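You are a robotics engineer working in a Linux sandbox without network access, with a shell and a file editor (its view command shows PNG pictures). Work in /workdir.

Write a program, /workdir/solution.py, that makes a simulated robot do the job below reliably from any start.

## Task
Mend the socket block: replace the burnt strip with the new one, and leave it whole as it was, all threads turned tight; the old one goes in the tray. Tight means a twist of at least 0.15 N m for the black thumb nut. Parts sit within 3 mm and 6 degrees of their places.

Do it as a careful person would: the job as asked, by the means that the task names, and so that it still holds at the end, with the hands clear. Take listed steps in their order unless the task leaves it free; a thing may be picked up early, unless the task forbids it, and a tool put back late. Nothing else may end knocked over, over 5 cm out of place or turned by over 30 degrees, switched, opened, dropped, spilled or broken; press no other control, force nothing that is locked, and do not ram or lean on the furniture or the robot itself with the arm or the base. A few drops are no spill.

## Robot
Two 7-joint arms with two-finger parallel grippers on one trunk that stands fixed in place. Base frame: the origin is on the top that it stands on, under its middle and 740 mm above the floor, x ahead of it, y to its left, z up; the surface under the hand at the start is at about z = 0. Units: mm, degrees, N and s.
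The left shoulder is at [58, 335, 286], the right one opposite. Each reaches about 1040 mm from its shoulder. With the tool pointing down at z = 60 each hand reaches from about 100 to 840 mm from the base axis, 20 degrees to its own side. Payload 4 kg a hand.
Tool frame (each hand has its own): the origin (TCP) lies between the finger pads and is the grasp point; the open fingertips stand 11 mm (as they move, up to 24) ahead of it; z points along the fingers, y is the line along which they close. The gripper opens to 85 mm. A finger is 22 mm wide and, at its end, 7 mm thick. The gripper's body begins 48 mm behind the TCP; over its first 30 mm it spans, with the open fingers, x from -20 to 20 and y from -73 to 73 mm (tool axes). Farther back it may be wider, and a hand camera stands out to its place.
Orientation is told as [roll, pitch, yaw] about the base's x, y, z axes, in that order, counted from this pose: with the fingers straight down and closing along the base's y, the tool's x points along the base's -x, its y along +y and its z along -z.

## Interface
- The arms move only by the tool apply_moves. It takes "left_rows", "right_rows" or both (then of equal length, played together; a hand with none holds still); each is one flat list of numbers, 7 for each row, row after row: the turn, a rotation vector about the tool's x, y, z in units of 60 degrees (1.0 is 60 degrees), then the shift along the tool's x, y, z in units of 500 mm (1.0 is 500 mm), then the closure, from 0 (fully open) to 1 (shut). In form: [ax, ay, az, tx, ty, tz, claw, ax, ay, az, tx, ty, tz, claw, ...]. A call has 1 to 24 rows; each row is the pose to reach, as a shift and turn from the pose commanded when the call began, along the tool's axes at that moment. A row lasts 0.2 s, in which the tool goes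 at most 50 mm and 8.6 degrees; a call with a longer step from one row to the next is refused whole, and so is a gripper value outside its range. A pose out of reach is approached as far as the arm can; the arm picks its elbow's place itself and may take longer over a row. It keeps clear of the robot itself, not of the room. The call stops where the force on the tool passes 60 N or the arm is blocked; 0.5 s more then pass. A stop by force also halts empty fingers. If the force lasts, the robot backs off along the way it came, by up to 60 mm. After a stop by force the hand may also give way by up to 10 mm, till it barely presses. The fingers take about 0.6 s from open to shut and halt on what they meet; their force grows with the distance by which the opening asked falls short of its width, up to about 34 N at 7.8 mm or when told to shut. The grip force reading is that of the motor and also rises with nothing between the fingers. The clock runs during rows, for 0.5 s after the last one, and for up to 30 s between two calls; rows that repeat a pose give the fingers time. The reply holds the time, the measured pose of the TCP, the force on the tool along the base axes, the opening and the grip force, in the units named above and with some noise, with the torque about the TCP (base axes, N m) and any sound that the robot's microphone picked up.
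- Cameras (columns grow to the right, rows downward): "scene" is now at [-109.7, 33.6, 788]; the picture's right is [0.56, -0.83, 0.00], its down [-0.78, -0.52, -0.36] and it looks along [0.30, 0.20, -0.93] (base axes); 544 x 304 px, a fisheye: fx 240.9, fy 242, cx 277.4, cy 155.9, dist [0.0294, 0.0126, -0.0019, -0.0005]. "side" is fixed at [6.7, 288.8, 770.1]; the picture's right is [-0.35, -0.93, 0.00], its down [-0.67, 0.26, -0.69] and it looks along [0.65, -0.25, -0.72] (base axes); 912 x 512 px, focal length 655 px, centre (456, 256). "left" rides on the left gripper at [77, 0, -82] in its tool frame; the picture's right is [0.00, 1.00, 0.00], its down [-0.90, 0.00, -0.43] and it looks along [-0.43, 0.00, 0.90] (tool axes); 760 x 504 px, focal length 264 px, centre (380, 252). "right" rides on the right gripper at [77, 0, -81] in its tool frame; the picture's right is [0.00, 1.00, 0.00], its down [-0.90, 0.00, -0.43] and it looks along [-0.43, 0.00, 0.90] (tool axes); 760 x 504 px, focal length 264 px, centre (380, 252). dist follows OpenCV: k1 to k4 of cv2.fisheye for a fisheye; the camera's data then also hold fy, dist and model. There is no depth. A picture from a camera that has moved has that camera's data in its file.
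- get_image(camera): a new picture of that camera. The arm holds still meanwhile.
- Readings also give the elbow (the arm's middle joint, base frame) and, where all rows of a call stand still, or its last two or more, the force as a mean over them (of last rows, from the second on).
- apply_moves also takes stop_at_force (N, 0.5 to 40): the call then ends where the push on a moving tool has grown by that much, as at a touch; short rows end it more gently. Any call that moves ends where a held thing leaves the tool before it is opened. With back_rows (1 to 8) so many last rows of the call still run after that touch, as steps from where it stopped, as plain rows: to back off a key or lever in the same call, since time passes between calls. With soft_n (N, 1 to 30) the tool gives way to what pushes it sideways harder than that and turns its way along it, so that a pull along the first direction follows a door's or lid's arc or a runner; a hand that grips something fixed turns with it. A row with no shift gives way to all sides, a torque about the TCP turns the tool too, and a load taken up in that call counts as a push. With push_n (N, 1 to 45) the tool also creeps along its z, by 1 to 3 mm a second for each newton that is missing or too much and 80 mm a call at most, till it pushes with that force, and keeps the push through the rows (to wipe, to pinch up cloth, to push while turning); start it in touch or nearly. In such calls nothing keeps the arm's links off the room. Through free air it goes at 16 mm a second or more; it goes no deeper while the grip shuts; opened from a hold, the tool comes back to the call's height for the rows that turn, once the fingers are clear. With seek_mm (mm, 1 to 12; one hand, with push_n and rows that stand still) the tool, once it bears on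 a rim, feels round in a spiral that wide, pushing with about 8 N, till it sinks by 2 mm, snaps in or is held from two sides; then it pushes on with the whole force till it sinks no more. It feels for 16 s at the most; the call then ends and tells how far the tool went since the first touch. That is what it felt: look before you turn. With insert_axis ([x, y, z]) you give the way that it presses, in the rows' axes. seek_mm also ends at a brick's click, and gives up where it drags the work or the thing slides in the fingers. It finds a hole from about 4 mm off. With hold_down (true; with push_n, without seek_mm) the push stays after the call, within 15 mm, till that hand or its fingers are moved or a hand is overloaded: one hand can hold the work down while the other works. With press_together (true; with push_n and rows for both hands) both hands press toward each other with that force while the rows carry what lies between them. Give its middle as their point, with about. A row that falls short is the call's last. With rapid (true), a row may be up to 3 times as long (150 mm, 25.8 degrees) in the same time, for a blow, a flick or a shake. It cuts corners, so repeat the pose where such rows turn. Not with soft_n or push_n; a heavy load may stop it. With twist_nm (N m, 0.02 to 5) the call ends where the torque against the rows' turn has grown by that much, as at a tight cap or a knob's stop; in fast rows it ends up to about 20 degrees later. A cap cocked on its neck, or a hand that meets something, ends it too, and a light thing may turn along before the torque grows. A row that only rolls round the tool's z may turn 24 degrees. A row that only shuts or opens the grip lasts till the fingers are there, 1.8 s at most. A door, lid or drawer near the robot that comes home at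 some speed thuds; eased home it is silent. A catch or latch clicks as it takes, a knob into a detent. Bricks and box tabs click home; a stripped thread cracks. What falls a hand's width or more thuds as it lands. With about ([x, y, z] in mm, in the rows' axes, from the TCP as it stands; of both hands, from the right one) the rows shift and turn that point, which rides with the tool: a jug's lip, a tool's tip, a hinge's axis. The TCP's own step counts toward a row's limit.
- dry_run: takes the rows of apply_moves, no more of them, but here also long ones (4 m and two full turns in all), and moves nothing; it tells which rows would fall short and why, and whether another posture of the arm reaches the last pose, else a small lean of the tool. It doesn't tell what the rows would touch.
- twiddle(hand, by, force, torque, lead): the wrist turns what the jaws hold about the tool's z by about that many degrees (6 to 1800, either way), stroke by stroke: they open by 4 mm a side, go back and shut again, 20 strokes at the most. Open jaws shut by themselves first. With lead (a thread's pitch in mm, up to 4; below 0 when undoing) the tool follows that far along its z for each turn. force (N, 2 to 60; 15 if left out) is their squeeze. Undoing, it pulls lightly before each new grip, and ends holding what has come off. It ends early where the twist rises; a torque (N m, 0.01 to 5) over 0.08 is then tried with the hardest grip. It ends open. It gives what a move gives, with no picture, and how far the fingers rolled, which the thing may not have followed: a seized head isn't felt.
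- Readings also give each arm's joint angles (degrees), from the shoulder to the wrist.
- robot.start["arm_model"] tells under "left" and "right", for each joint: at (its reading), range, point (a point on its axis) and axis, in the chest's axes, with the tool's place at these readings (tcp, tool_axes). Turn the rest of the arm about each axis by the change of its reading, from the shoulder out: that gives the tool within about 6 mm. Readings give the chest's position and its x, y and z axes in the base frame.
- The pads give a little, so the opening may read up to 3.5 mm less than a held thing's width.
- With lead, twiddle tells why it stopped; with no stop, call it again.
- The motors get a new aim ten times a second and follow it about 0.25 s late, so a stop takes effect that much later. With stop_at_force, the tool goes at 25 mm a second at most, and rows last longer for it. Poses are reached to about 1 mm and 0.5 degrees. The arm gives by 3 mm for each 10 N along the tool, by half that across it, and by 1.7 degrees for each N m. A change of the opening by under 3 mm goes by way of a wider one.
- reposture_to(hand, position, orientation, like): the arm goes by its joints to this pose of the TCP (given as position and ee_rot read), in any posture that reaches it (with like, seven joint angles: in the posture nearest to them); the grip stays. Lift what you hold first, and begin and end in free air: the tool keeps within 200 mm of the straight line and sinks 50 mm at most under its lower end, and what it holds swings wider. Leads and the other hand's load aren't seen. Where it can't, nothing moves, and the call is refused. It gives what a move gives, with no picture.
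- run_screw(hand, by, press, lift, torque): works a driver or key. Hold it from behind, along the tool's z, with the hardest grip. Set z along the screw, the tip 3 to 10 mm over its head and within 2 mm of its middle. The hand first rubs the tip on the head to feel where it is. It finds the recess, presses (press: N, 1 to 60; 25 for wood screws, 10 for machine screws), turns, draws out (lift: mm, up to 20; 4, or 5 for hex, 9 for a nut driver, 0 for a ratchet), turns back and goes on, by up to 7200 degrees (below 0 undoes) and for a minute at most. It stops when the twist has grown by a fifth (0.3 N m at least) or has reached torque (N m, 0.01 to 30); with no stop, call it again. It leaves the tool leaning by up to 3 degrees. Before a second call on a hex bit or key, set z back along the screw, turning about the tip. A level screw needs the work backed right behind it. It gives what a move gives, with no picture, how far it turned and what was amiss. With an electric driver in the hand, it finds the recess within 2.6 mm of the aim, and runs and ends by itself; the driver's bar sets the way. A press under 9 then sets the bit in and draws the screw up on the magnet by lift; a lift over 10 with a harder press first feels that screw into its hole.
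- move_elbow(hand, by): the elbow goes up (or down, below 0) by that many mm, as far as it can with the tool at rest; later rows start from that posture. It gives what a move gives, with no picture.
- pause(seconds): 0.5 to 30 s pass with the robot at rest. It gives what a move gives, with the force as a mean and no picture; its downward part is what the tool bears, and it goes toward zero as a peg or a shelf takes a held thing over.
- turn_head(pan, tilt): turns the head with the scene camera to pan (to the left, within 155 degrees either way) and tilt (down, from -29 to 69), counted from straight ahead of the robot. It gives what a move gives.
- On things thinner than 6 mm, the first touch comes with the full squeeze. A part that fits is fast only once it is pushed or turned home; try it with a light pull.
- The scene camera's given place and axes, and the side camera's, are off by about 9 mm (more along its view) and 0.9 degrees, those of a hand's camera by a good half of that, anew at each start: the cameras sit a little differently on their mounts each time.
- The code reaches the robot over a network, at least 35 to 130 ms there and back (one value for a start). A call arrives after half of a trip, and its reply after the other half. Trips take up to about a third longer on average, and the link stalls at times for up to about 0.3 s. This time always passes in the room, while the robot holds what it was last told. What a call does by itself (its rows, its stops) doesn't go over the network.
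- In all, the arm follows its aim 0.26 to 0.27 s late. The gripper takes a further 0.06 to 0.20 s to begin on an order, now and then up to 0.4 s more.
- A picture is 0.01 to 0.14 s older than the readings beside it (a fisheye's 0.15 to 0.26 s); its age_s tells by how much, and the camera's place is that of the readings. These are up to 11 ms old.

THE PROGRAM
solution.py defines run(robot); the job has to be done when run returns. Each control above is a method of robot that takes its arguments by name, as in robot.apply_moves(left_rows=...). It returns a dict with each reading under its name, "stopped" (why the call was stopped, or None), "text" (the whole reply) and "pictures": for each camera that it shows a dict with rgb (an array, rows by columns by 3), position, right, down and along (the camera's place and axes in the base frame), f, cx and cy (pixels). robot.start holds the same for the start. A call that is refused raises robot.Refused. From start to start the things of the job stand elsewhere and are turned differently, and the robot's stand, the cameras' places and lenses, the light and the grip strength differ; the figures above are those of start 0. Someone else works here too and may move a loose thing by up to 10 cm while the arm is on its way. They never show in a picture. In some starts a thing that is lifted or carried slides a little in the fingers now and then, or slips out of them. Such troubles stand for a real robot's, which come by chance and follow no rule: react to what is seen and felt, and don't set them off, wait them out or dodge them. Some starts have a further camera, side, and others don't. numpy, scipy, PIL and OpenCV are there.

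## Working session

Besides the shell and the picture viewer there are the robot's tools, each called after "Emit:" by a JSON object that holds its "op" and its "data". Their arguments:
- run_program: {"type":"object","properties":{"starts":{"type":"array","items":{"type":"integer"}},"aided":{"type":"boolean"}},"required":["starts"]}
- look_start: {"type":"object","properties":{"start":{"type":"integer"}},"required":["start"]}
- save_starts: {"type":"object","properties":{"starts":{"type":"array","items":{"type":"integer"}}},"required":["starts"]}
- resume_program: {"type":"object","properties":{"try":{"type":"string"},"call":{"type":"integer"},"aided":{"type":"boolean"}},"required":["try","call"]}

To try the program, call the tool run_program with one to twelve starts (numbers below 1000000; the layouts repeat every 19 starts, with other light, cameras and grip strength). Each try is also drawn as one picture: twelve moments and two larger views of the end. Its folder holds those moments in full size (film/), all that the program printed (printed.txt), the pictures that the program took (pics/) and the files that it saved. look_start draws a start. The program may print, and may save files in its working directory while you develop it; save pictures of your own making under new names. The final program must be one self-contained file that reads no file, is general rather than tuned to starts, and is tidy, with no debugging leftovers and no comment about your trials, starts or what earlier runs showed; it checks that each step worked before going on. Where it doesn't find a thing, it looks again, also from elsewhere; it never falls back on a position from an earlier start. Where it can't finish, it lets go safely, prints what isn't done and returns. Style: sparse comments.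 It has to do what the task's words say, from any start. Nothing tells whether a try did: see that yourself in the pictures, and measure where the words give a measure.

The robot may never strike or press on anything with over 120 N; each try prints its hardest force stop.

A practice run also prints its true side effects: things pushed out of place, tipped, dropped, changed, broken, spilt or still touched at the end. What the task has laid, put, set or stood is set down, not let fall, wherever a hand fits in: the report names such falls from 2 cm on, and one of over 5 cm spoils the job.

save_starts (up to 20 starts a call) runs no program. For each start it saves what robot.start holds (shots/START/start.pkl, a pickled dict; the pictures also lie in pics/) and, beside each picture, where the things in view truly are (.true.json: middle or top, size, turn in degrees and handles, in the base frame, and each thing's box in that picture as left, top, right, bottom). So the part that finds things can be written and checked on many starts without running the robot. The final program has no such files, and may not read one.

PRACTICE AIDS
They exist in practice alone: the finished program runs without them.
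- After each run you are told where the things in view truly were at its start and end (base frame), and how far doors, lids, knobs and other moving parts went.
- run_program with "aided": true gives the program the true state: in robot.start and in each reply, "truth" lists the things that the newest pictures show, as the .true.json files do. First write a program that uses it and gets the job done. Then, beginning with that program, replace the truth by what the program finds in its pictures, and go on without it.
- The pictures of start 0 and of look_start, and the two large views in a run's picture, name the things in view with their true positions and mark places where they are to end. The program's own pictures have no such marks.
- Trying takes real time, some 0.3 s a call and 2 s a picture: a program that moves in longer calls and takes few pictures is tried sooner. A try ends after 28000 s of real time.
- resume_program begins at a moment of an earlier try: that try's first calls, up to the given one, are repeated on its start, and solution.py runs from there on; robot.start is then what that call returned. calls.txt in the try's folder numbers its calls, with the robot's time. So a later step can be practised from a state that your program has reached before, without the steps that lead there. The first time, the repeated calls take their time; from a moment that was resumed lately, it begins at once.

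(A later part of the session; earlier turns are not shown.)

```bash
cd /workdir && sed -n 450,880p src/d_job.py; cat src/z_dev.py dev/build.sh
```

```text
    def park(self, part):
        self.set_down(self.worker, self.tool_for(part.kind, self.held, self.spot(part)))
        part.pose = flat((*part.pose.p[:2], part.spot.p[2]), part.pose.heading)
        part.steady = True

    def lower_into_place(self, end, mouth, force):
        """Lines the held part up over its place, which it meets at the height of the mouth, and feels it in."""
        arm, kind = self.worker, self.load.kind
        ring = [radius * spin(UP * angle) @ self.block.R[:, 1] for radius in (1, 2) for angle in (0, 180, 90, 270)]
        for offset in (0, *ring):
            aim = end.moved(offset)
            above = aim.moved(UP * (mouth + 2.5))
            if arm.pose.p[2] > above.p[2] + 4:
                arm.settle(Pose((*aim.p[:2], arm.pose.p[2]), aim.R), .8)
                if arm.go(arm.corrected(above), 4, stop_at_force=force):
                    raise Setback(f'the {kind.name} met something above its place')
            arm.settle(above, .35, 4)
            arm.go(arm.corrected(aim.moved(-UP * 4)), 2, stop_at_force=force)
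            if not kind.long and arm.pose.p[2] > end.p[2] + 1.5:
                arm.play([arm.aim] * 3, seek_mm=3, push_n=10, insert_axis=(-UP @ arm.aim.R).tolist())
                arm.aim = arm.pose
            self.still_held(arm)
            if arm.pose.p[2] < end.p[2] + 1.5:
                return
            if not kind.long:
                break
        raise Setback(f'the {kind.name} does not go into its place')

    def hold_pose(self, u, heading, lean):
        z, width = (STUD_TOP - 11, 6) if u in STUDS else (OUTLET_TOP, 0)
        point = self.block.at((u + (0 if u in STUDS else -2), 0, z))
        return pinch(point, self.block.heading + heading, lean, 0, width, 180)

    def plan_hold(self, u, outlet):
        """The helper's pose and posture on the block that leave the worker the most room."""
        worker, helper = self.worker, self.helper
        grip = pinch(outlet.pose.p, self.block.heading, 0, OUTLET.clear, OUTLET.held)
        there = self.tool_for(OUTLET, grip.inverse() @ outlet.pose, self.spot(outlet))
        postures = [worker.solve(pose) for pose in (grip, grip.moved(UP * 45), there.moved(UP * 45), there)]
        balls = np.vstack([worker.balls(q, OUTLET.opening) for q in postures if q is not None])
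        solids = [self.solids['table'], self.solids['leaflet'], self.tray.solid()]
        options = []
        for heading, lean, swivel in product((-20, -10, 0, 10, 20), (30, 38), (-30, -15, 0, 15, 30)):
            pose = self.hold_pose(u, heading, lean)
            q = helper.solve(pose, swivel)
            if q is not None and helper.solve(pose.moved(UP * 30), swivel) is not None:
                own = helper.balls(q, 20)
                room = min(apart(own[:25], balls), 60) + min(apart(own, balls), 30)
                if min(solid.gap(own) for solid in solids) > 10 and self.wall.gap(own) > 0:
                    options.append((room - .05 * abs(swivel) - .05 * abs(heading), heading, lean, swivel))
        if not options:
            raise Stuck('the other hand can not hold the block down')
        _, heading, lean, swivel = max(options)
        return self.hold_pose(u, heading, lean), swivel

    def hold_block(self, u, outlet):
        """The helper holds the block down, on an outlet or by a stud."""
        arm = self.helper
        pose, swivel = self.plan_hold(u, outlet)
        arm.grip(20. if u in STUDS else 0.)
        above = pose.moved(UP * 30)
        self.travel(arm, above, arm.solve(above, swivel))
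        arm.settle(pose.moved(UP * 14), 1.)
        self.holding = u
        if u in STUDS:
            arm.go(arm.corrected(pose), 4, stop_at_force=5)
            arm.grip(0.)
            if not 2 < arm.width < 10:
                raise Setback('the other hand missed the stud')
        elif not arm.go(arm.corrected(pose.moved(-UP * 5)), 3, stop_at_force=3):
            raise Setback('the other hand did not find the block')
        arm.play([arm.aim] * 4, push_n=12, hold_down=True, insert_axis=(-UP @ arm.aim.R).tolist())
        arm.aim = arm.pose

    def release_block(self):
        if self.holding is not None:
            if self.holding in STUDS:
                self.helper.grip(20.)
            self.holding = None
            self.helper.shift(UP * 30 - self.helper.aim.R[:, 2] * 10, 15)

    def recover(self):
        """Frees both hands: what is held goes to its spot if it can, else straight down."""
        part, arm = self.load, self.carrier
        if part and arm is self.worker:
            with suppress(Setback):
                self.still_held(arm)
                self.park(part)
        if self.load:
            with suppress(Setback):
                self.still_held(arm)
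                arm.shift(-UP * 100, 3, stop_at_force=3)
            self.let_go(arm)
            part.pose = flat((*part.pose.p[:2], min(part.pose.p[2], BOARD_TOP + 30 * self.on_block(part))),
                             part.pose.heading)
        self.release_block()
        for arm in self.rig.arms:
            if arm.pose.p[2] < 100:
                arm.grip(min(85, max(arm.opening, arm.width + 10)))
                self.back_off(arm)
        self.rest(self.helper)


# ---------------------------------------------------------------- the job

class Job(Handler):
    def __init__(self, robot):
        super().__init__(robot)
        self.tried = []

    def far_grips(self, strip):
        """Leaning pinches of the strip, the plainest first; a skew one swings it round as the fingers shut."""
        solids, things = self.obstacles((self.new,)), self.obstacles(('table', 'board', self.new))
        options = []
        for arm, along, way, skew, lean in product(self.rig.arms, range(-84, 85, 12), (0, 180), range(-50, 51, 10),
                                                   (0, 20, 35, 45, 53, 60, 66)):
            point, heading = strip.at(AHEAD * along), strip.heading + way + skew
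            astray = abs(wrap(heading - arm.azimuth(point)))
            if astray < 70 and abs(along) + 18 / np.cos(np.radians(skew)) + abs(skew) / 8 < 104:
                stretch = max(0, norm(arm.wrist(pinch(point, heading, lean, 3, NEW.held))) - 700)
                cost = abs(skew) + .7 * lean + .2 * abs(along) + .3 * astray + .7 * stretch + 35 * (arm is self.helper)
                options.append((cost, arm, point, heading, lean, skew))
        for _, arm, point, heading, lean, skew in sorted(options, key=lambda option: option[0]):
            opening = min(80, 34 + 40 * np.tan(np.radians(abs(skew))))
            for clear in (3, 7):
                grip = pinch(point, heading, lean, clear, NEW.held)
                if arm.reaches(grip) and all(solid.gap(placed(grip, hand_balls(width))) > 0
                                             for width in (opening, NEW.held) for solid in solids):
                    swept = np.vstack([placed(strip.turned(angle, point), NEW.balls + (0, 0, 0, -2))
                                       for angle in np.linspace(0, skew, 6)[1:]])
                    if all(solid.gap(swept) > 0 for solid in things if skew):
                        yield arm, grip, point, opening, strip.turned(skew, point)
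                    break

    def stages(self):
        """Places on the board for the strip; those from which it can be fitted cost least."""
        solids, home = self.obstacles(('table', 'board', self.new)), self.block @ self.new.home
        away = norm(self.new.pose.p - self.worker.shoulder)
        stages = []
        for u, v, heading in product(range(-120, 321, 40), range(-170, 61, 20), range(-90, 90, 15)):
            pose = self.block @ flat((u, v, BOARD_TOP), heading)
            balls = placed(pose, NEW.balls)
            if board_inset(self.block, balls[:, :3]).min() < 10 or min(solid.gap(balls) for solid in solids) < 18:
                continue
            distance = norm(pose.p - self.worker.shoulder)
            if self.choose_grip(self.new, pose, home, (0,), 12):
                stages.append((.3 * abs(heading), pose))
            elif self.choose_grip(self.new, pose, home, slack=12):
                stages.append((50 + .3 * abs(heading), pose))
            elif distance < away - 60:
                stages.append((distance, pose))
        return stages

    def plan_fetch(self):
        solids, things = self.obstacles((self.new,)), self.obstacles(('table', 'board', self.new))
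        stages, plans = self.stages(), []
        for count, (arm, grip, point, opening, strip) in enumerate(self.far_grips(self.new.pose)):
            if count > 80 or len(plans) > 5:
                break
            away = UP * 35 - grip.R[:, 2] * 20
            start = self.posture(arm, grip.moved(away), solids, 4)
            descent = start is not None and arm.trace(start, between(grip.moved(away), grip, 10))
            tried = any(norm(grip.p - old.p) < 15 and norm(rotvec(grip.R.T @ old.R)) < 12 for old in self.tried)
            if tried or not descent or self.gap(arm, descent[-1], solids) < 0:
                continue
            held = grip.inverse() @ strip
            load, ends = placed(held, NEW.balls), []
            for cost, stage in stages:
                end = self.tool_for(NEW, held, stage, facing(grip))
                turn = abs(wrap(stage.heading - strip.heading, 180))
                ends.append((cost + .3 * norm(end.p - grip.p) + .5 * turn, end))
            ends = ((cost, end) for cost, end in sorted(ends, key=lambda entry: entry[0]) if arm.reaches(end)
                    and all(solid.gap(placed(end, hand_balls(30))) > 4 for solid in things))
            for _, (cost, end) in zip(range(12), ends):
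                if self.lowest_way(arm, descent[-1], grip, end, load, solids):
                    plans.append((cost, arm, grip, point, opening, away, start, end))
                    break
            if plans and plans[-1][0] < 400:
                break
        return min(plans, key=lambda plan: plan[0])[1:] if plans else None

    def fetch_strip(self):
        """Brings the new strip to where the worker can take it upright."""
        for _ in range(5):
            if self.choose_grip(self.new, self.new.pose, self.block @ self.new.home):
                return
            self.rest(self.worker)
            plan = self.plan_fetch()
            if plan is None:
                self.tried.clear()
                raise Setback('neither hand can get at the new strip')
            arm, grip, point, opening, away, start, end = plan
            self.tried.append(grip)
            self.reach_for(arm, self.new, grip, opening, away, start)
            self.close_on(arm, self.new, point)
            self.set_down(arm, end)
            self.rest(self.helper)
            self.locate(self.new)
        raise Setback('the new strip is still out of reach')

    def lay_out(self):
        self.locate(self.new)
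        self.fetch_strip()
        for part in (*self.outlets, *self.nuts, self.cover):
            self.spot(part)

    def plan_strokes(self, nut):
        """The lean, middle heading and half sweep of the longest strokes that the arm can give the nut."""
        arm, point = self.worker, self.block.at(nut.home.p) + UP * 25
        middle, best = arm.azimuth(point), None
        for lean in (0, 20, 28):
            q = arm.solve(pinch(point, middle, lean, NUT.clear, NUT.held))
            for half in (150, 120, 90, 70, 60, 55, 50, 45, 40, 30) if q is not None else ():
                ways = [self.stroke(point, lean, middle, middle + side * half, 0, 8) for side in (-1, 1)]
                if all(self.passes(arm, arm.trace(q, way), [self.solids['leaflet']], margin=15) for way in ways):
                    best = (lean, middle, half) if best is None or half > best[2] + 15 else best
                    break
        if best is None:
            raise Stuck('a thumb nut is out of reach')
        return best

    @staticmethod
    def stroke(point, lean, start, end, rise=0., step=None):
        n = max(1, int(np.ceil(abs(end - start) / (step or (8 if lean else 22)))))
        return [pinch(point + UP * rise * k / n, start + (end - start) * k / n, lean, NUT.clear, NUT.held)
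                for k in range(1, n + 1)]

    def heading_near(self, middle):
        return middle + wrap(facing(self.worker.aim) - middle)

    def regrip(self, point, lean, middle, heading):
        """Opens the fingers and turns them round the nut for a new stroke."""
        arm, now = self.worker, self.heading_near(middle)
        arm.grip(NUT.opening)
        arm.go(pinch(point, now, lean, NUT.clear, NUT.held))
        arm.play(self.stroke(point, lean, now, heading))

    def unscrew(self, nut):
        arm, point = self.worker, self.block.at(nut.home.p)
        lean, middle, half = self.plan_strokes(nut)
        start, end, lead = middle - half, middle + half, PITCH * half / 180
        risen = np.clip(nut.pose.p[2] - point[2] - 1, 0, THREAD)
        arm.opening = NUT.opening
        self.travel(arm, pinch(point + UP * 30, middle, lean, NUT.clear, NUT.held))
        arm.play(self.stroke(point + UP * 30, lean, middle, start))
        arm.settle(pinch(point + UP * (risen + 18), start, lean, NUT.clear, NUT.held), .8)
        if arm.go(arm.corrected(pinch(point + UP * risen, start, lean, NUT.clear, NUT.held)), 5, stop_at_force=8):
            raise Setback('the fingers met something on their way down')
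        while risen < 2 * THREAD:
            here = point + UP * min(risen, THREAD)
            nut.pose = flat(here, start)
            self.close_on(arm, nut, here)
            self.load = None
            arm.play(self.stroke(here, lean, start, end, lead if lean and risen < THREAD else 0))
            risen += lead
            if risen > THREAD + .1:
                low = arm.aim
                arm.shift(UP * 4, 2, rest=3)
                if arm.force[2] > -1.5:
                    self.load = nut
                    return
                arm.go(low)
            self.regrip(point + UP * min(risen, THREAD), lean, middle, start)
        raise Setback('a thumb nut does not come off')

    def twist(self, point):
        """The mean torque on the tool about the upright through the point."""
        arm, readings = self.worker, []
        for _ in range(6):
            self.rig.call('pause', seconds=.5)
            readings.append(arm.torque[2] + np.cross(arm.pose.p - point, arm.force)[2] / 1000)
        return np.mean(readings)

    def tighten(self, point, lean, middle, half):
        """Turns the nut on in small steps from a fresh grip. True once it is tight."""
        arm, half = self.worker, min(half, 32)
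        self.regrip(point, lean, middle, middle + half)
        idle = self.twist(point)
        arm.grip(0.)
        for pose in self.stroke(point, lean, middle + half, middle - half, step=4):
            arm.go(pose)
            if arm.torque[2] - idle > TIGHT / 2 and self.twist(point) - idle > TIGHT:
                return True
        return False

    def screw_on(self, nut, lean, middle, half):
        arm, point, left = self.worker, self.block.at(nut.home.p), THREAD
        self.load, nut.pose = None, flat(point + UP * THREAD)
        while left > -THREAD:
            start, end = self.heading_near(middle), middle - half
            lead = PITCH * (start - end) / 360
            way = self.stroke(point + UP * max(left, 0), lean, start, end, -lead if lean and left > 0 else 0,
                              5 if left - lead < .7 else None)
            met = arm.play(way, twist_nm=.12)
            left -= PITCH * (start - self.heading_near(middle)) / 360
            here = point + UP * max(left, 0)
            if met and self.tighten(here, lean, middle, half):
                arm.grip(NUT.opening)
                self.back_off(arm)
                return
            left -= PITCH * met / 6
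            self.regrip(here, lean, middle, middle + half)
            arm.grip(0.)
            if abs(arm.width - NUT.held) > 4:
                raise Setback('the fingers lost the thumb nut')
        raise Setback('a thumb nut does not draw tight')

    def on_stud(self, nut):
        off = nut.pose.p - self.block.at(nut.home.p)
        return norm(off[:2]) < 3 and -4 < off[2] < THREAD + 2.5

    def remove(self, part):
        """Takes a thumb nut or the cover off the block and puts it aside."""
        self.check_block()
        self.locate(part)
        if not self.parked(part):
            self.unscrew(part) if part.kind is NUT and self.on_stud(part) else self.take(part, self.spot(part))
            self.park(part)

    def remove_outlet(self, outlet):
        arm, last = self.worker, outlet is self.outlets[-1]
        u = STUDS[-1] if last else OUTLETS[-1]
        if self.holding is None:
            self.check_block()
            self.locate(outlet)
            if self.parked(outlet):
                return
        if self.at_home(outlet) and self.holding != u:
            self.release_block()
            self.travel(arm, pinch(self.spot(outlet).p + UP * 60, self.block.heading, 0, 0, 40))
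            self.hold_block(u, outlet)
        self.take(outlet, self.spot(outlet))
        arm.shift(UP * 6, 2, rest=3)
        if arm.force[2] < -2:
            arm.shift(-UP * 6, 2)
            self.let_go(arm)
            raise Setback('an outlet does not come off')
        self.park(outlet)
        if last:
            self.release_block()
            self.rest(self.helper)

    def in_tray(self):
        ends = self.tray.pose.local(self.burnt.pose.at(box(*BURNT.size)))
        return np.all(np.abs(ends) < np.array(TRAY.size) / (2, 2, 1) + (0, 0, 3))

    def discard_strip(self):
        self.locate(self.tray)
        self.check_block()
        self.locate(self.burnt)
        if not self.in_tray():
            target = self.tray.pose @ Pose(UP * TRAY_FLOOR)
            self.take(self.burnt, target)
            self.set_down(self.worker, self.tool_for(BURNT, self.held, target))
            self.locate(self.burnt)
            self.locate(self.tray)
        if not self.in_tray():
            raise Setback('the burnt strip is not in the tray')

    def fit(self, part, mouth, force):
        self.check_block()
        self.locate(part)
        if self.at_home(part):
            return
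        if part is self.new:
            self.fetch_strip()
        target = self.block @ part.home
        self.take(part, target)
        self.lower_into_place(self.carry(self.worker, self.tool_for(part.kind, self.held, target)), mouth, force)
        self.let_go(self.worker)
        self.locate(part)
        if not self.at_home(part):
            raise Setback(f'the {part.kind.name} is not in its place')

    def fit_nut(self, nut):
        self.check_block()
        lean, middle, half = self.plan_strokes(nut)
        self.locate(nut)
        target = (self.block @ nut.home).moved(UP * THREAD)
        if self.on_stud(nut):
            self.unscrew(nut)
        else:
            self.take(nut, target, (lean,))
        self.lower_into_place(self.carry(self.worker, self.tool_for(NUT, self.held, target, middle)), 6, 3)
        self.screw_on(nut, lean, middle, half)
        nut.pose = self.block @ nut.home
        self.locate(nut)
        if not self.at_home(nut):
            raise Setback('a thumb nut is tight before it is down')

    def steps(self):
        ends = list(zip(('far', 'near'), self.nuts))
        places = list(zip(('far', 'middle', 'near'), self.outlets))
        return [('find the block', self.find_block),
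                ('find the tray and the new strip', self.look_round),
                ('bring the new strip within reach', self.lay_out),
                *[(f'take off the {end} thumb nut', self.remove, nut) for end, nut in ends],
                ('take off the cover', self.remove, self.cover),
                *[(f'pull off the {place} outlet', self.remove_outlet, outlet) for place, outlet in places],
                ('put the burnt strip in the tray', self.discard_strip),
                ('fit the new strip', self.fit, self.new, 5, 5),
                *[(f'snap on the {place} outlet', self.fit, outlet, 6, 8) for place, outlet in places],
                ('put on the cover', self.fit, self.cover, 16, 5),
                *[(f'screw the {end} thumb nut tight', self.fit_nut, nut) for end, nut in reversed(ends)],
                ('take the hand away', lambda: self.rest(self.worker))]

    def attempt(self, step, *arguments, tries=7):
        for _ in range(tries):
            try:
                return step(*arguments)
            except Setback as setback:
                print(f'Setback: {setback}.')
                with suppress(Setback):
                    self.recover()
        raise Stuck('a step failed every time')


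def run(robot):
    job = Job(robot)
    steps = job.steps()
    try:
        while steps:
            job.attempt(*steps[0][1:])
            steps.pop(0)
        print('The socket block is mended and the burnt strip is in the tray.')
    except Stuck as reason:
        with suppress(Setback, Stuck):
            job.recover()
            job.rest(job.worker)
        print(f'Stopped, as {reason}. Not done: {"; ".join(step[0] for step in steps)}.')


# DEV instrumentation
import pickle, sys, time, traceback
np.set_printoptions(precision=1, suppress=True, linewidth=220)
DEV = dict(t=0, log=[], trace=open('trace.txt', 'w'), truth=[], job=None)
NAMES = {'thumb nut': 'thumb nut', 'cover': 'block cover', 'outlet': 'white outlet', 'new strip': 'new strip', 'burnt strip': 'burnt strip', 'tray': 'tray'}
def note(*a):
    line = ' '.join(['%.0f' % DEV['t']] + [('%.2f' % v if isinstance(v, float) else str(v)) for v in a])
    print(line, flush=True); DEV['trace'].write('## ' + line + '\n')
def stack():
    names, fr = [], sys._getframe(2)
    while fr:
        if fr.f_code.co_name not in ('wrapped', 'play', 'go', 'attempt', 'run', 'shift', 'shoot', '<module>') and fr.f_globals is globals(): names.append(fr.f_code.co_name)
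        fr = fr.f_back
    return names
def true_of(kind, pose):
    c = [t for t in DEV['truth'] if NAMES.get(kind.name, '?') in t['name'] and 'centre' in t]
    if not c: return ''
    mid = pose.at(UP * kind.size[2] / 2); t = min(c, key=lambda t: norm(mid - t['centre']))
    return 'err %s yaw %.1f truetilt %s' % ((mid - t['centre']) @ flat((0, 0, 0), DEV['job'].block.heading).R, wrap(pose.heading - t['yaw'], kind.period), t.get('tilt'))
def hook(cls, name, after):
    inner = getattr(cls, name)
    def wrapped(self, *a, **k):
        r = inner(self, *a, **k); after(self, r, *a, **k); return r
    setattr(cls, name, wrapped)
class Spy:
    def __init__(self, robot): self._r, self.n = robot, 0
    def __getattr__(self, name):
        f = getattr(self._r, name)
        if name in ('start', 'Refused'): return f
        def wrapped(**k):
            r = f(**k); self.n += 1; job = DEV['job']; names = stack()
            if 'truth' in r and name == 'get_image': DEV['truth'] = r['truth']
            if name == 'get_image':
                DEV['log'].append(dict(tag=' '.join(names[1:]), cam=k['camera'], truth=[t for t in r.get('truth', []) if 'centre' in t], n=self.n,
                                       arms={a.side: (a.pose.p, a.pose.R, a.q, a.width) for a in job.rig.arms}, mounts={a.side: (m.p, m.R) for a, m in job.eyes.mounts.items()},
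                                       held=job.load and (job.load.kind.name, job.held.p, job.held.R), block=job.block and (job.block.p, job.block.heading)))
                pickle.dump(DEV['log'], open('log.pkl', 'wb'))
                DEV['trace'].write('%d picture %d %s\n' % (self.n, len(DEV['log']) - 1, names[1:5])); return r
            DEV['t'] = r['t']; side = k.get('hand') or ('right' if 'right_rows' in k else 'left' if 'left_rows' in k else job.worker.side)
            DEV['trace'].write('%d %.1f %s %s %s p%s w%.1f f%s tq%s %s %s\n' % (self.n, r['t'], side[0], '<'.join(names[1:4]), {a: b for a, b in k.items() if 'rows' not in a and a not in ('hand', 'position', 'orientation', 'like', 'insert_axis')} or '', r[side + '_position'], r[side + '_gripper_width'], r.get(side + '_mean force', r[side + '_wrist_force']), r[side + '_wrist_torque'], r['stopped'] or '', r.get('heard') or ''))
            DEV['trace'].flush()
            if r.get('heard'): note('  heard', r['heard'], names[1:4])
            if 'seek_mm' in k: note('  seek', r['stopped'], r[side + '_position'], [l for l in r['text'].split('\n') if 'touch' in l or 'seek' in l])
            return r
        return wrapped
_init = Job.__init__
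def init(self, robot): DEV['job'] = self; _init(self, robot if isinstance(robot, Spy) else Spy(robot))
Job.__init__ = init
_attempt = Job.attempt
def attempt(self, step, *a, **k):
    note('====', getattr(step, '__name__', ''), a[0].kind.name if a else '', 'cpu %.0f' % time.process_time()); return _attempt(self, step, *a, **k)
Job.attempt = attempt
def loc(job, p): return job.block.local(p.p), round(wrap(p.heading - job.block.heading), 1), 'tilt %.1f' % p.tilt
hook(Finder, 'locate', lambda s, r, part: note('  located', part.kind.name, *loc(s, part.pose), true_of(part.kind, part.pose)))
hook(Finder, 'study', lambda s, r, part, guess: note('  study', part.kind.name, r, *loc(s, part.pose if r else guess), true_of(part.kind, part.pose) if r else ''))
hook(Finder, 'move_block', lambda s, r, b: note('  block', b.p, b.heading))
hook(Eyes, 'calibrate', lambda s, r, arm, *a: note('  mount', s.mounts[arm].p, rotvec(s.mounts[arm].R)))
hook(Finder, 'look_round', lambda s, r: note('  leaflet', s.eyes.leaflet and loc(s, s.eyes.leaflet)))
hook(Job, 'lay_out', lambda s, r: note('  spots', *[s.block.local(p.spot.p).round() for p in s.parts if p.spot]))
hook(Job, 'plan_fetch', lambda s, r: r and note('  fetch', r[0].side, r[1].p, facing(r[1]), 'lean', np.degrees(np.arccos(-r[1].R[2, 2])), r[3], 'to', r[-1].p))
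hook(Job, 'twist', lambda s, r, p: note('  twist', float(r), 'heading %.0f' % facing(s.worker.pose), s.worker.width))
hook(Handler, 'touch_down', lambda s, r, *a: note('  touch', float(r)))
_lower = Handler.lower_into_place
def lower(s, end, *a):
    try: return _lower(s, end, *a)
    finally: note('  seat', (s.worker.pose.p - end.p) @ s.block.R)
Handler.lower_into_place = lower
_confirm = confirm
def confirm(kind, shots, guess, ways=LYING):
    r = _confirm(kind, shots, guess, ways)
    DEV['trace'].write('   confirm %s %s ways%s moved %s sure %.2f\n' % (kind.name, stack()[:3], ways, r[0].p - guess.p, r[1])); return r
_check = Handler.check_hold
def check(s, arm):
    before = s.held
    try: return _check(s, arm)
    finally: note('  hold', s.load.kind.name, true_of(s.load.kind, arm.pose @ before), 'changed', s.held.p - before.p, rotvec(before.R.T @ s.held.R))
Handler.check_hold = check
cd /workdir; cat src/a_core.py src/b_parts.py src/c_sight.py src/d_job.py > solution.py
[ "$1" = dev ] && cat src/z_dev.py >> solution.py
[ -n "$2" ] && cat $2 >> solution.py
python3 -c "import ast;ast.parse(open('solution.py').read())"; wc -l solution.py
```

```bash
cd /workdir && ls runs/ | tail -8; ls runs/014_start56; grep -n "hold \|Setback\|touch \|heard" runs/014_start56/printed.txt | head -60; cat dev/data.py dev/ov.py
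```

```text
011_start0
012_start0
013_start19
013_start30
014_start40
014_start41
014_start53
014_start56
calls.txt
film
film.png
log.pkl
pics
printed.txt
solution.py
trace.txt
14:156   hold thumb nut err [-0.4 -0.8  0.3] yaw 7.3 truetilt 0 changed [0. 0. 0.] [0. 0. 0.]
15:161   touch 0.33
19:274   hold thumb nut err [-0.6 -0.3  0.1] yaw 3.3 truetilt 0 changed [0. 0. 0.] [0. 0. 0.]
20:278   touch -0.07
24:300   hold cover err [-0.4 -0.5  5.2] yaw -0.5 truetilt 0 changed [0. 0. 0.] [0. 0. 0.]
25:305   touch 5.10
29:333   heard pop ['grip', 'close_on', 'take']
30:338   hold outlet err [-2.  -0.4  0.2] yaw -0.2 truetilt 0 changed [0. 0. 0.] [0. 0. 0.]
31:342   touch 0.50
33:353   heard pop ['remove_outlet']
34:356   hold outlet err [-2.4 -1.2  0.3] yaw 0.3 truetilt 0 changed [0. 0. 0.] [0. 0. 0.]
35:361   touch 0.40
37:383   heard pop ['grip', 'close_on', 'take']
38:388   hold outlet err [-3.  -1.   0.5] yaw 0.1 truetilt 0 changed [0. 0. 0.] [0. 0. 0.]
39:392   touch 0.50
44:429   hold burnt strip err [-0.6 -1.1 -0.3] yaw 0.0 truetilt 0 changed [0. 0. 0.] [0. 0. 0.]
45:433   touch 0.20
52:457   hold new strip err [-1.1 -0.2 -0.7] yaw 0.2 truetilt 0 changed [0. 0. 0.] [0. 0. 0.]
59:491   hold outlet err [-0.9 -0.6 -0.2] yaw -0.1 truetilt 0 changed [0. 0. 0.] [0. 0. 0.]
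60:498   heard snap ['lower_into_place', 'lower', 'fit']
67:519   hold outlet err [-1.  -0.8 -0.6] yaw -0.2 truetilt 0 changed [0. 0. 0.] [0. 0. 0.]
68:527   heard snap ['lower_into_place', 'lower', 'fit']
75:549   hold outlet err [-0.4 -1.1 -0.8] yaw 0.1 truetilt 0 changed [0. 0. 0.] [0. 0. 0.]
76:555   heard snap ['lower_into_place', 'lower', 'fit']
83:577   hold cover err [-0.2 -0.8 -0.4] yaw 0.1 truetilt 0 changed [0. 0. 0.] [0. 0. 0.]
90:610   hold thumb nut err [-0.1 -1.5 -0. ] yaw -3.0 truetilt 1 changed [0. 0. 0.] [0. 0. 0.]
122:939   hold thumb nut err [-0.8 -1.1 -0.4] yaw 1.3 truetilt 0 changed [0. 0. 0.] [0. 0. 0.]
import glob,pickle,json,sys,os
import numpy as np, cv2
from PIL import Image
np.set_printoptions(precision=2,suppress=True,linewidth=200)
def load(*names):
    G={}
    for f in names: exec(compile(open(f'/workdir/src/{f}.py').read(),f,'exec'),G)
    return {k:v for k,v in G.items() if not k.startswith('__')}
def picture(f):
    d=json.load(open(f[:-4]+'.json')); d['rgb']=np.array(Image.open(f).convert('RGB')); return d
def run(folder):
    fs=sorted(f for f in glob.glob(f'/workdir/runs/{folder}/pics/*.png') if not os.path.basename(f).startswith('000'))
    fs.sort(key=lambda f:int(os.path.basename(f).split('_')[0]))
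    L=pickle.load(open(f'/workdir/runs/{folder}/log.pkl','rb'))
    for f,l in zip(fs,L): l['file']=f
    return L
def things(l,name): return [t for t in l['truth'] if name in t['name']]
from data import *
globals().update(load('a_core','b_parts','c_sight'))
MOUNT={'013_start19':Pose([0.53,4.1,.57],spin([.22,0,-.31])),'013_start30':Pose([.43,2.78,7.46],spin([-.42,.02,-.29]))}
def shot(s,l,hide=True):
    p=picture(l['file']); h=Shot(p); h.camera=h.given@MOUNT[s]; h.raw=p['rgb']; a=l['arms'][l['cam']]; h.tool=Pose(a[0],a[1]); h.width=a[3]
    if hide:
        for c in finger_hulls(a[3]): h.hide(c,h.tool)
    return h
def show(h,looks=(),colour=None,gain=1.6):
    im=np.clip(h.raw*gain,0,255).astype('uint8') if colour is None else np.dstack([h.colour(colour)*255]*3).astype('uint8')
    cs,_=cv2.findContours(np.uint8(~h.seen),cv2.RETR_LIST,cv2.CHAIN_APPROX_NONE); cv2.drawContours(im,cs,-1,(0,255,255))
    for look,pose in looks:
        px=h.around(pose.at(look.corners),3); d=h.depth(look.pieces,pose,px); e=px[np.abs(d)<.5]; im[e[:,1],e[:,0]]=(0,255,0)
    return im
def grid(ims,cols,scale=1,out='/workdir/pics/m.png'):
    ims=[cv2.resize(i,None,fx=scale,fy=scale,interpolation=cv2.INTER_AREA if scale<1 else cv2.INTER_CUBIC) for i in ims]
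    H=max(i.shape[0] for i in ims); W=max(i.shape[1] for i in ims)
    ims=[np.pad(i,((0,H-i.shape[0]+2),(0,W-i.shape[1]+2),(0,0)),constant_values=90) for i in ims]
    while len(ims)%cols: ims.append(ims[0]*0)
    Image.fromarray(np.vstack([np.hstack(ims[k:k+cols]) for k in range(0,len(ims),cols)])).save(out)
if __name__=='__main__':
    s='013_start19'; L=run(s); L2=run('013_start30')
    a,b,c,d=shot(s,L[33]),shot(s,L[52]),shot(s,L[40]),shot(s,L[61]); e=shot(s,L[65]); f=shot(s,L[1])
    grid([show(a),show(b),show(c),show(a,(),'red'),show(a,(),'orange'),show(a,(),'grey'),show(a,(),'black'),show(a,(),'burnt'),show(a,(),'pin'),show(d,(),'orange'),show(e,(),'black'),show(b,(),'pin'),show(f,(),'paper'),show(f,(),'wood'),show(c,(),'red')],3,.8)
```

View /workdir/runs/014_start40/pics/281_left.png

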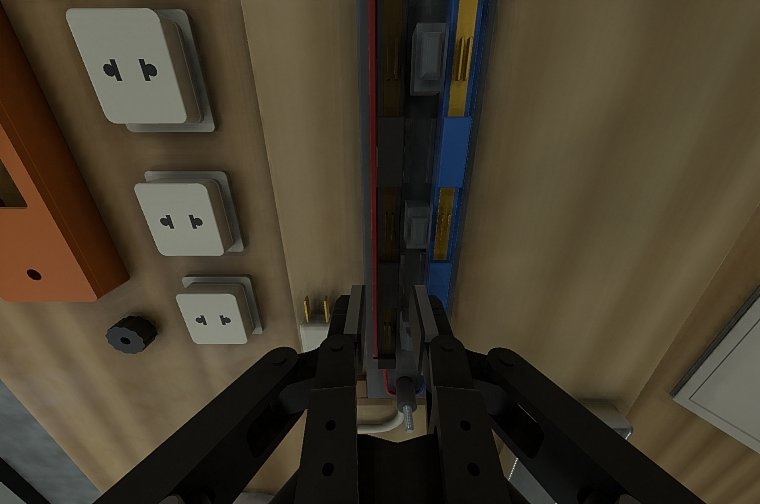

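```bash
cd /workdir && grep -n -B12 -A14 "met something\|changed by as much" runs/014_start40/trace.txt | grep -A26 "discard" | cut -c1-230 | sed -n 1,60p; grep -n "Setback" runs/014_start4*/printed.txt runs/014_start5*/printed.txt | cut -c1-200
```

```text
315-## 404 ==== discard_strip  cpu 22
316-228 404.7 l grip<view<look_at  p[308.1, 520.8, 77.9] w84.5 f[0.06, -0.1, -0.05] tq[0.0, 0.0, -0.02]  
317-229 407.7 l travel<view<look_at  p[330.4, 163.8, 169.4] w84.5 f[1.3, 0.1, 0.9] tq[0.01, -0.01, -0.01]  
318-230 picture 30 ['view', 'look_at', 'locate', 'discard_strip']
319-   confirm tray ['confirmed', 'locate', 'discard_strip'] ways[0, 1, 5] moved [-0.1  0.4  0. ] sure 1.00
320-## 408   located tray [-282.  -139.3   10. ] -0.10 tilt 0.0 err [ 0.4 -0.1  0.5] yaw -0.4 truetilt 0
321-231 410.8 l travel<view<check_block  p[433.5, 463.3, 157.3] w84.5 f[0.2, -0.1, -0.7] tq[-0.01, -0.01, -0.03]  
322-232 picture 31 ['view', 'check_block', 'discard_strip']
--
325-233 411.7 l travel<view<look_at  p[425.0, 473.5, 172.0] w84.5 f[-0.7, 0.8, -0.1] tq[-0.05, 0.04, -0.03]  
326-234 picture 32 ['view', 'look_at', 'locate', 'discard_strip']
327-   confirm burnt strip ['confirmed', 'locate', 'discard_strip'] ways[0, 1, 5] moved [-0.3  0.7  0. ] sure 0.88
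328-## 412   located burnt strip [ 0.3 14.7 18. ] -0.40 tilt 0.0 err [0.6 0.3 0. ] yaw -0.8 truetilt 0
329-235 414.3 l travel<reach_for<take  p[414.3, 464.6, 96.4] w22.5 f[-0.1, 0.3, 0.2] tq[0.0, -0.04, 0.01]  
330-236 415.3 l settle<reach_for<take  p[413.9, 465.9, 68.1] w22.5 f[1.1, 0.4, 0.3] tq[0.0, 0.03, 0.0]  
331-237 416.1 l settle<reach_for<take  p[415.5, 464.4, 67.6] w22.5 f[-0.5, -0.2, -0.4] tq[0.02, -0.01, -0.03]  
332-238 416.8 l settle<reach_for<take  p[414.7, 465.8, 68.9] w22.5 f[-0.3, 1.1, 0.2] tq[-0.04, -0.05, 0.02]  
333-239 417.6 l settle<reach_for<take  p[416.5, 465.6, 67.9] w22.5 f[-0.5, -0.7, -0.4] tq[0.02, 0.02, -0.02]  
334-240 418.4 l settle<reach_for<take  p[414.5, 464.9, 68.6] w22.5 f[-0.4, 0.9, -0.1] tq[0.0, 0.0, 0.03]  
335-241 picture 33 ['reach_for', 'take', 'discard_strip']
336-   confirm burnt strip ['confirmed', 'reach_for', 'take'] ways[0, 1, 5] moved [ 0.1 -0.8  0. ] sure 0.95
337:242 420.2 l reach_for<take<discard_strip {'stop_at_force': 8} p[415.6, 464.2, 51.2] w22.5 f[-0.9, 0.0, 1.1] tq[-0.01, 0.0, 0.01] stopped in row 4 (left hand): the force on the tool changed by as much as was asked; the commande
338-243 421.2 l grip<recover  p[414.8, 463.8, 51.2] w32.4 f[-0.37, 0.0, 0.03] tq[0.02, 0.01, 0.0]  
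339-244 422.4 l back_off<recover  p[414.7, 463.8, 96.7] w32.4 f[0.6, 1.0, -0.5] tq[-0.03, -0.01, 0.0]  
340-245 423.1 r travel<rest<recover  p[242.3, -50.8, 477.0] w20.1 f[0.8, 0.4, 0.5] tq[0.01, -0.01, -0.03]  
341-246 424.3 l grip<view<look_at  p[414.9, 464.0, 96.7] w85.0 f[-0.07, 0.24, 0.07] tq[-0.01, 0.01, 0.02]  
342-247 426.9 l travel<view<look_at  p[331.6, 166.3, 169.9] w85.0 f[0.4, -0.4, -0.3] tq[-0.06, 0.02, 0.03]  
343-248 picture 34 ['view', 'look_at', 'locate', 'discard_strip']
344-   confirm tray ['confirmed', 'locate', 'discard_strip'] ways[0, 1, 5] moved [ 0. -0.  0.] sure 1.00
345-## 427   located tray [-283.1 -140.7   10. ] 0.00 tilt 0.0 err [ 0.4 -0.2  0.5] yaw -0.4 truetilt 0
346-249 430.0 l travel<view<check_block  p[434.6, 464.2, 154.9] w85.0 f[-0.1, 0.0, 0.2] tq[-0.02, -0.03, 0.02]  
347-250 picture 35 ['view', 'check_block', 'discard_strip']
348-   confirm base of the block ['find', 'check_block', 'discard_strip'] ways[0, 1, 5] moved [ 0.1 -0.   0. ] sure 0.91
349-## 430   block [450.4 479.    0.5] 44.56
350-251 431.7 l travel<view<look_at  p[425.1, 475.0, 169.3] w85.0 f[0.4, 0.2, -0.8] tq[-0.03, -0.01, 0.0]  
351-252 picture 36 ['view', 'look_at', 'study', 'locate']
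--
359-256 437.4 l settle<reach_for<take  p[414.9, 465.2, 72.1] w22.0 f[0.4, -0.2, 0.3] tq[-0.01, 0.01, 0.01]  
360-257 picture 38 ['reach_for', 'take', 'discard_strip']
361-   confirm burnt strip ['confirmed', 'reach_for', 'take'] ways[0, 1, 5] moved [ 0.3  0.3 -0. ] sure 0.95
362-258 438.9 l reach_for<take<discard_strip {'stop_at_force': 8} p[415.2, 464.1, 53.2] w22.0 f[-0.5, -0.1, -0.7] tq[-0.02, 0.0, -0.05]  
363-259 439.7 l reach_for<take<discard_strip  p[415.7, 464.4, 54.0] w22.0 f[0.0, -0.3, -0.4] tq[-0.01, 0.01, -0.01]  
364-260 440.7 l grip<close_on<take  p[415.7, 464.6, 54.0] w12.1 f[0.11, 0.04, 0.08] tq[0.05, -0.02, -0.02]  
365-261 442.4 l carry<set_down<discard_strip  p[415.6, 464.6, 77.5] w12.1 f[-0.22, 0.02, -0.29] tq[0.03, 0.04, 0.0]  
366-262 444.3 l carry<set_down<discard_strip  p[523.1, 354.2, 78.7] w12.1 f[0.2, 1.7, -0.1] tq[-0.01, 0.0, 0.01]  
367-263 447.3 l carry<set_down<discard_strip  p[321.4, 155.6, 77.2] w12.1 f[-0.2, 0.7, -1.1] tq[-0.02, 0.02, 0.02]  
368-264 picture 39 ['check_hold', 'check', 'carry', 'set_down']
369-## 447   hold burnt strip err [ 1.8 -0.3  4.5] yaw -0.3 truetilt 0 changed [0. 0. 0.] [0. 0. 0.]
370-265 448.9 l touch_down<set_down<discard_strip {'stop_at_force': 3} p[322.5, 153.8, 56.0] w12.1 f[0.2, 0.2, -0.8] tq[0.02, 0.04, -0.02]  
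371:266 450.6 l touch_down<set_down<discard_strip {'stop_at_force': 3} p[321.6, 154.4, 50.0] w12.1 f[-0.2, -0.5, -0.7] tq[0.01, 0.02, 0.0] stopped in row 6 (left hand): the force on the tool changed by as much as was asked; the co
372-## 451   touch 4.00
373-267 452.1 l grip<let_go<set_down  p[321.7, 154.4, 50.0] w22.0 f[0.03, -0.33, 0.18] tq[-0.01, 0.02, -0.03]  
374-268 453.2 l back_off<let_go<set_down  p[321.4, 154.4, 96.0] w22.0 f[-0.1, -0.4, -0.3] tq[-0.03, -0.01, 0.02]  
375-269 454.6 l grip<view<look_at  p[321.9, 154.5, 95.0] w85.2 f[0.09, 0.0, -0.17] tq[-0.01, -0.01, -0.02]  
376-270 455.9 l travel<view<look_at  p[333.1, 165.7, 170.9] w85.2 f[-0.4, 0.1, -0.5] tq[-0.02, 0.01, -0.01]  
377-271 picture 40 ['view', 'look_at', 'study', 'locate']
378-   confirm burnt strip ['find', 'study', 'locate'] ways[0, 1, 2, 4, 5] moved [ 0.  -0.1  0.1] sure 0.96
379-272 457.1 l travel<view<look_at  p[373.9, 122.6, 170.6] w85.2 f[-0.2, 0.2, 0.1] tq[0.01, 0.02, 0.03]  
380-273 picture 41 ['view', 'look_at', 'study', 'locate']
381-   confirm burnt strip ['study', 'locate', 'discard_strip'] ways[0, 1, 2, 4, 5] moved [ 0.  -0.2 -3.6] sure 0.96
runs/014_start40/printed.txt:44:Setback: the fingers met something on their way down.
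runs/014_start40/printed.txt:132:Setback: apply_moves was refused: row 1 steps farther than a row can; nothing moved.
runs/014_start40/printed.txt:136:Setback: apply_moves was refused: row 1 steps farther than a row can; nothing moved.
runs/014_start40/printed.txt:140:Setback: apply_moves was refused: row 1 steps farther than a row can; nothing moved.
runs/014_start41/printed.txt:49:Setback: the fingers met something on their way down.
runs/014_start41/printed.txt:128:Setback: apply_moves was refused: row 1 steps farther than a row can; nothing moved.
runs/014_start53/printed.txt:19:Setback: there is no way to carry the thumb nut.
```

```bash
cd /workdir && grep -n -A32 "==== remove cover" runs/014_start56/trace.txt | cut -c1-220
```

```text
185:## 281 ==== remove cover cpu 18
186-136 281.9 l grip<view<check_block  p[377.1, 292.9, 83.7] w85.4 f[-0.02, -0.05, -0.05] tq[0.02, -0.03, -0.01]  
187-137 284.1 l travel<view<check_block  p[397.3, 428.9, 156.5] w85.4 f[-0.1, 1.2, -0.3] tq[-0.01, -0.02, 0.02]  
188-138 picture 18 ['view', 'check_block', 'remove']
189-   confirm socket block ['find', 'check_block', 'remove'] ways[0, 1, 5] moved [ 0.5 -0.8  0. ] sure 0.94
190-## 284   block [413.8 440.1  -0. ] 45.09
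191-139 285.2 l travel<view<look_at  p[396.6, 427.8, 179.5] w85.4 f[0.3, 0.0, 0.5] tq[-0.01, 0.05, 0.0]  
192-140 picture 19 ['view', 'look_at', 'locate', 'remove']
193-   confirm cover ['confirmed', 'locate', 'remove'] ways[0, 1, 5] moved [-0.2  0.2  0. ] sure 0.96
194-## 285   located cover [ 0.   0.3 18. ] -0.00 tilt 0.0 err [-0.8 -0.2 -0. ] yaw 0.0 truetilt 0
195-141 287.1 l travel<reach_for<take  p[412.8, 443.9, 90.6] w78.6 f[0.2, -0.7, -0.1] tq[-0.01, -0.02, 0.01]  
196-142 288.0 l settle<reach_for<take  p[411.3, 442.1, 64.8] w78.6 f[0.5, -0.7, -0.5] tq[-0.02, 0.02, -0.01]  
197-143 288.8 l settle<reach_for<take  p[415.1, 441.1, 63.6] w78.6 f[-0.5, -0.7, 0.5] tq[0.0, 0.01, 0.01]  
198-144 289.6 l settle<reach_for<take  p[412.6, 440.0, 65.8] w78.6 f[0.1, -0.3, -0.3] tq[-0.03, -0.01, -0.02]  
199-145 290.4 l settle<reach_for<take  p[414.6, 439.7, 64.7] w78.6 f[1.0, 1.0, 0.4] tq[0.01, 0.04, -0.02]  
200-146 291.1 l settle<reach_for<take  p[413.0, 440.1, 65.3] w78.6 f[-0.6, -1.4, -0.3] tq[0.01, -0.01, 0.02]  
201-147 picture 20 ['reach_for', 'take', 'remove']
202-   confirm cover ['confirmed', 'reach_for', 'take'] ways[0, 1, 5] moved [0.4 0.1 0. ] sure 0.93
203-148 292.7 l reach_for<take<remove {'stop_at_force': 8} p[412.8, 441.1, 46.3] w78.6 f[0.5, -0.4, 0.6] tq[-0.02, -0.03, 0.0]  
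204-149 293.5 l reach_for<take<remove  p[414.3, 440.1, 46.0] w78.6 f[0.6, 0.3, 0.3] tq[0.0, 0.0, -0.01]  
205-150 295.2 l grip<close_on<take  p[413.9, 440.1, 46.8] w57.9 f[0.22, 0.23, 0.06] tq[0.02, 0.02, 0.02]  
206-151 297.6 l carry<set_down<park  p[414.8, 440.2, 90.3] w57.9 f[0.33, 0.0, -0.71] tq[0.01, 0.01, -0.01]  
207-152 300.4 l carry<set_down<park  p[368.8, 709.4, 88.3] w57.9 f[0.1, 0.9, -0.1] tq[0.01, -0.01, 0.05]  
208-153 picture 21 ['check_hold', 'check', 'carry', 'set_down']
209-## 300   hold cover err [-0.4 -0.5  5.2] yaw -0.5 truetilt 0 changed [0. 0. 0.] [0. 0. 0.]
210-154 303.0 l touch_down<set_down<park {'stop_at_force': 3} p[372.1, 712.4, 41.5] w57.9 f[-0.5, -0.1, -0.6] tq[0.01, -0.01, 0.03]  
211-155 304.9 l touch_down<set_down<park {'stop_at_force': 3} p[371.6, 711.9, 33.9] w57.9 f[0.2, -0.1, 1.7] tq[-0.08, 0.17, -0.01] stopped in row 7 (left hand): the force on the tool changed by as much as was asked; the 
212-## 305   touch 5.10
213-156 306.1 l grip<let_go<set_down  p[370.8, 712.1, 33.9] w77.9 f[0.13, 0.01, 0.09] tq[-0.02, 0.01, -0.01]  
214-157 307.3 l back_off<let_go<set_down  p[372.0, 711.7, 80.4] w77.9 f[0.3, 0.5, -0.1] tq[0.0, -0.03, 0.0]  
215-## 307 ==== remove_outlet outlet cpu 19
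216-158 308.2 l grip<view<check_block  p[372.1, 711.8, 80.4] w85.4 f[0.03, 0.07, -0.14] tq[-0.03, 0.03, -0.03]  
217-159 310.5 l travel<view<check_block  p[397.7, 422.2, 155.4] w85.4 f[0.2, -0.4, 0.0] tq[0.05, 0.0, -0.01]  
```

```bash
cd /workdir && for s in 40 41 53 56; do echo "== $s"; grep -E "twist|==== fit_nut|Setback|located thumb" runs/014_start$s/printed.txt | awk '/==== fit_nut/{f=1} f' | awk '{ if ($2=="twist") printf "%s@%s/%s ", $3,$5,$6; else printf "\n%s\n", substr($0,1,110)}' ; done | cut -c1-1500
```

```text
== 40

597 ==== fit_nut thumb nut cpu 30

600   located thumb nut [-92.  198.4   0. ] -0.10 tilt 0.0 err [ 0.2 -0.6  0. ] yaw 6.5 truetilt 0
0.01@42/39.60 0.08@30/26.10 0.07@26/26.10 0.08@22/26.10 0.07@18/26.10 0.00@14/26.10 0.08@-6/23.90 0.08@-10/23.90 0.07@-14/23.90 0.12@-18/23.90 0.24@-22/24.50 0.00@42/40.30 0.17@22/24.20 0.18@18/24.20 0.22@15/25.00 0.17@11/25.20 0.15@6/25.50 0.18@2/25.50 0.06@-2/25.90 0.04@-6/25.90 0.02@-10/25.90 0.00@42/39.90 0.03@39/26.00 0.03@35/25.80 0.07@18/23.80 0.25@15/24.20 
947   located thumb nut [-131.6   -0.1   40.3] 3.20 tilt 0.0 err [ 0.1 -0.8 -0.7] yaw -7.3 truetilt 0

947 ==== fit_nut thumb nut cpu 32

950   located thumb nut [128.5 120.2   0. ] -3.00 tilt 0.0 err [ 1.1 -0.2  0. ] yaw 3.1 truetilt 0

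Setback: apply_moves was refused: row 1 steps farther than a row can; nothing moved.

993   located thumb nut [131.    1.   46.6] -49.40 tilt 0.0 err [ 0.2  0.1 -0.4] yaw 3.3 truetilt 0

Setback: apply_moves was refused: row 1 steps farther than a row can; nothing moved.

1014   located thumb nut [130.6   0.8  46.2] -171.80 tilt 0.0 err [ 0.1 -0.7 -0.8] yaw 0.6 truetilt 0

Setback: apply_moves was refused: row 1 steps farther than a row can; nothing moved.

1042   located thumb nut [130.7   0.9  46.3] -167.50 tilt 0.0 err [ 0.4 -0.2 -0.7] yaw 4.9 truetilt 0
0.01@58/40.30 0.06@54/26.10 0.07@50/26.10 0.07@46/26.10 0.08@42/26.10 0.06@38/26.10 0.08@14/24.10 0.11@10/24.10 0.11@6/24.10 0.17@2/24.10 0.18@-2/24.40 0.22@-6/24.40 -0.00@58/40.50 -0.05@54/25.40 0.04@43/24.00 0.19@39/24.50 0.22@35/24.50 0.20@31/24.70 0.20@27/25.50 0.15@23/25.70 0.11@19/25.90 0.09@14/25.90 0.05@11/25.90 -0.00@58/40.10 0.01@54/26.10 -0.02@38/24.60 0.16@35/23.90 0.26@31/24.80 
1463   located thumb nut [131.5  -0.4  40.3] 0.50 tilt 0.0 err [-0.2 -0.1 -0.6] yaw 2.8 truetilt 0
== 41

694 ==== fit_nut thumb nut cpu 50

697   located thumb nut [-133.3  128.1    0. ] -15.90 tilt 0.0 err [-0.3  0.7 -1.1] yaw 5.9 truetilt 0
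0.00@-4/39.90 0.05@-12/25.80 0.04@-27/24.10 0.06@-32/24.10 0.08@-35/24.10 0.07@-40/24.10 0.08@-44/24.10 0.11@-47/24.10 0.14@-51/24.10 0.20@-55/24.00 0.19@-59/24.50 0.22@-63/24.50 0.23@-67/24.50 0.00@-3/40.20 0.00@-7/25.50 0.05@-19/24.00 0.26@-23/24.20 
977   located thumb nut [-131.9    0.4   40.5] 2.30 tilt 0.0 err [-1.2  1.  -1.6] yaw 1.2 truetilt 0

977 ==== fit_nut thumb nut cpu 52

982   located thumb nut [128.8 119.8   0. ] -13.70 tilt 0.0 err [ 0.1  0.6 -1.1] yaw -7.2 truetilt 0

Setback: apply_moves was refused: row 1 steps farther than a row can; nothing moved.

1016   located thumb nut [130.4   0.3  45.5] 2.00 tilt 0.0 err [-1.3  0.8 -2.6] yaw -6.2 truetilt 0
-0.01@9/40.30 0.02@-7/24.00 0.02@-11/24.00 0.05@-15/24.00 0.07@-18/24.00 0.08@-22/24.00 0.10@-27/24.00 0.12@-30/24.00 0.17@-34/24.00 0.22@-38/24.20 0.18@-42/24.30 0.25@-46/24.30 
1328   located thumb nut [130.3  -0.8  40. ] 0.50 tilt 0.0 err [-0.5  0.8 -2.1] yaw 6.3 truetilt 0
== 53

885 ==== fit_nut thumb nut cpu 37

888   located thumb nut [-131.4  129.9    0. ] -12.30 tilt 0.0 err [ 0.3  0.1 -0.6] yaw -6.4 truetilt 0
-0.01@2/40.50 0.05@-1/24.40 0.06@-5/23.90 0.08@-9/23.90 0.11@-13/23.90 0.11@-17/23.90 0.13@-21/23.90 0.18@-25/23.90 0.20@-29/23.90 0.17@-33/24.30 0.23@-37/24.30 0.24@-41/24.30 0.28@-45/24.30 
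1121   located thumb nut [-132.2    0.2   41.6] -0.50 tilt 0.0 err [ 0.4 -0.5  0.1] yaw 4.4 truetilt 0

1121 ==== fit_nut thumb nut cpu 39

1125   located thumb nut [129.1 120.4   0. ] -13.30 tilt 0.0 err [ 0.3  0.  -0.6] yaw 1.2 truetilt 0
-0.01@12/40.40 0.06@8/26.00 0.07@4/26.00 0.08@0/26.00 0.10@-4/26.00 0.08@-8/26.00 0.03@-12/25.60 0.04@-28/24.30 0.08@-32/24.30 0.14@-36/24.30 0.13@-40/24.30 0.15@-44/24.30 0.23@-48/24.30 0.21@-51/24.30 -0.00@12/39.80 0.01@8/25.50 0.28@-7/24.10 
1492   located thumb nut [131.1  -0.2  40.8] -4.60 tilt 0.0 err [ 0.4 -0.5 -0.8] yaw -6.0 truetilt 0
== 56

595 ==== fit_nut thumb nut cpu 28

600   located thumb nut [-131.3  -79.3   10. ] -61.90 tilt 0.0 err [-0.2 -0.6 -0.5] yaw 2.1 truetilt 0
0.00@35/40.40 0.05@31/25.80 0.09@27/25.80 0.05@23/25.80 0.08@19/25.80 0.14@15/25.80 0.11@11/25.80 0.07@8/25.80 0.15@3/25.80 0.16@-1/25.80 0.11@-5/25.80 0.13@-9/26.30 0.06@-13/26.30 0.02@-17/26.30 -0.00@-21/25.50 -0.07@-25/25.10 0.00@36/39.90 0.09@32/25.90 0.08@28/25.90 0.06@24/25.40 -0.01@19/25.30 0.00@12/24.00 0.13@8/24.00 0.22@4/24.50 0.27@0/24.50 
924   located thumb nut [-132.4    1.3   40.6] -1.50 tilt 0.0 err [-0.7  0.2 -0.9] yaw 3.5 truetilt 0

924 ==== fit_nut thumb nut cpu 30

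928   located thumb nut [130.  119.8   0. ] 1.20 tilt 0.0 err [-0.4 -0.4 -0.5] yaw -6.1 truetilt 0
-0.00@56/40.40 0.06@52/25.30 0.06@48/25.30 0.06@44/25.30 0.08@40/25.30 0.12@36/25.30 0.11@32/25.30 0.13@28/25.30 0.13@24/25.70 0.16@20/25.70 0.13@16/25.70 0.10@12/25.50 0.04@8/25.50 -0.01@4/25.50 0.12@-4/23.90 0.10@-8/23.90 -0.00@56/40.00 0.06@52/25.60 -0.03@48/25.50 0.04@40/24.60 0.18@36/23.90 0.17@33/23.90 0.25@28/24.50 0.29@24/24.50 
1246   located thumb nut [131.3  -0.2  40.3] -3.50 tilt 0.0 err [-1.  -0.1 -1.2] yaw 7.2 truetilt 0
```

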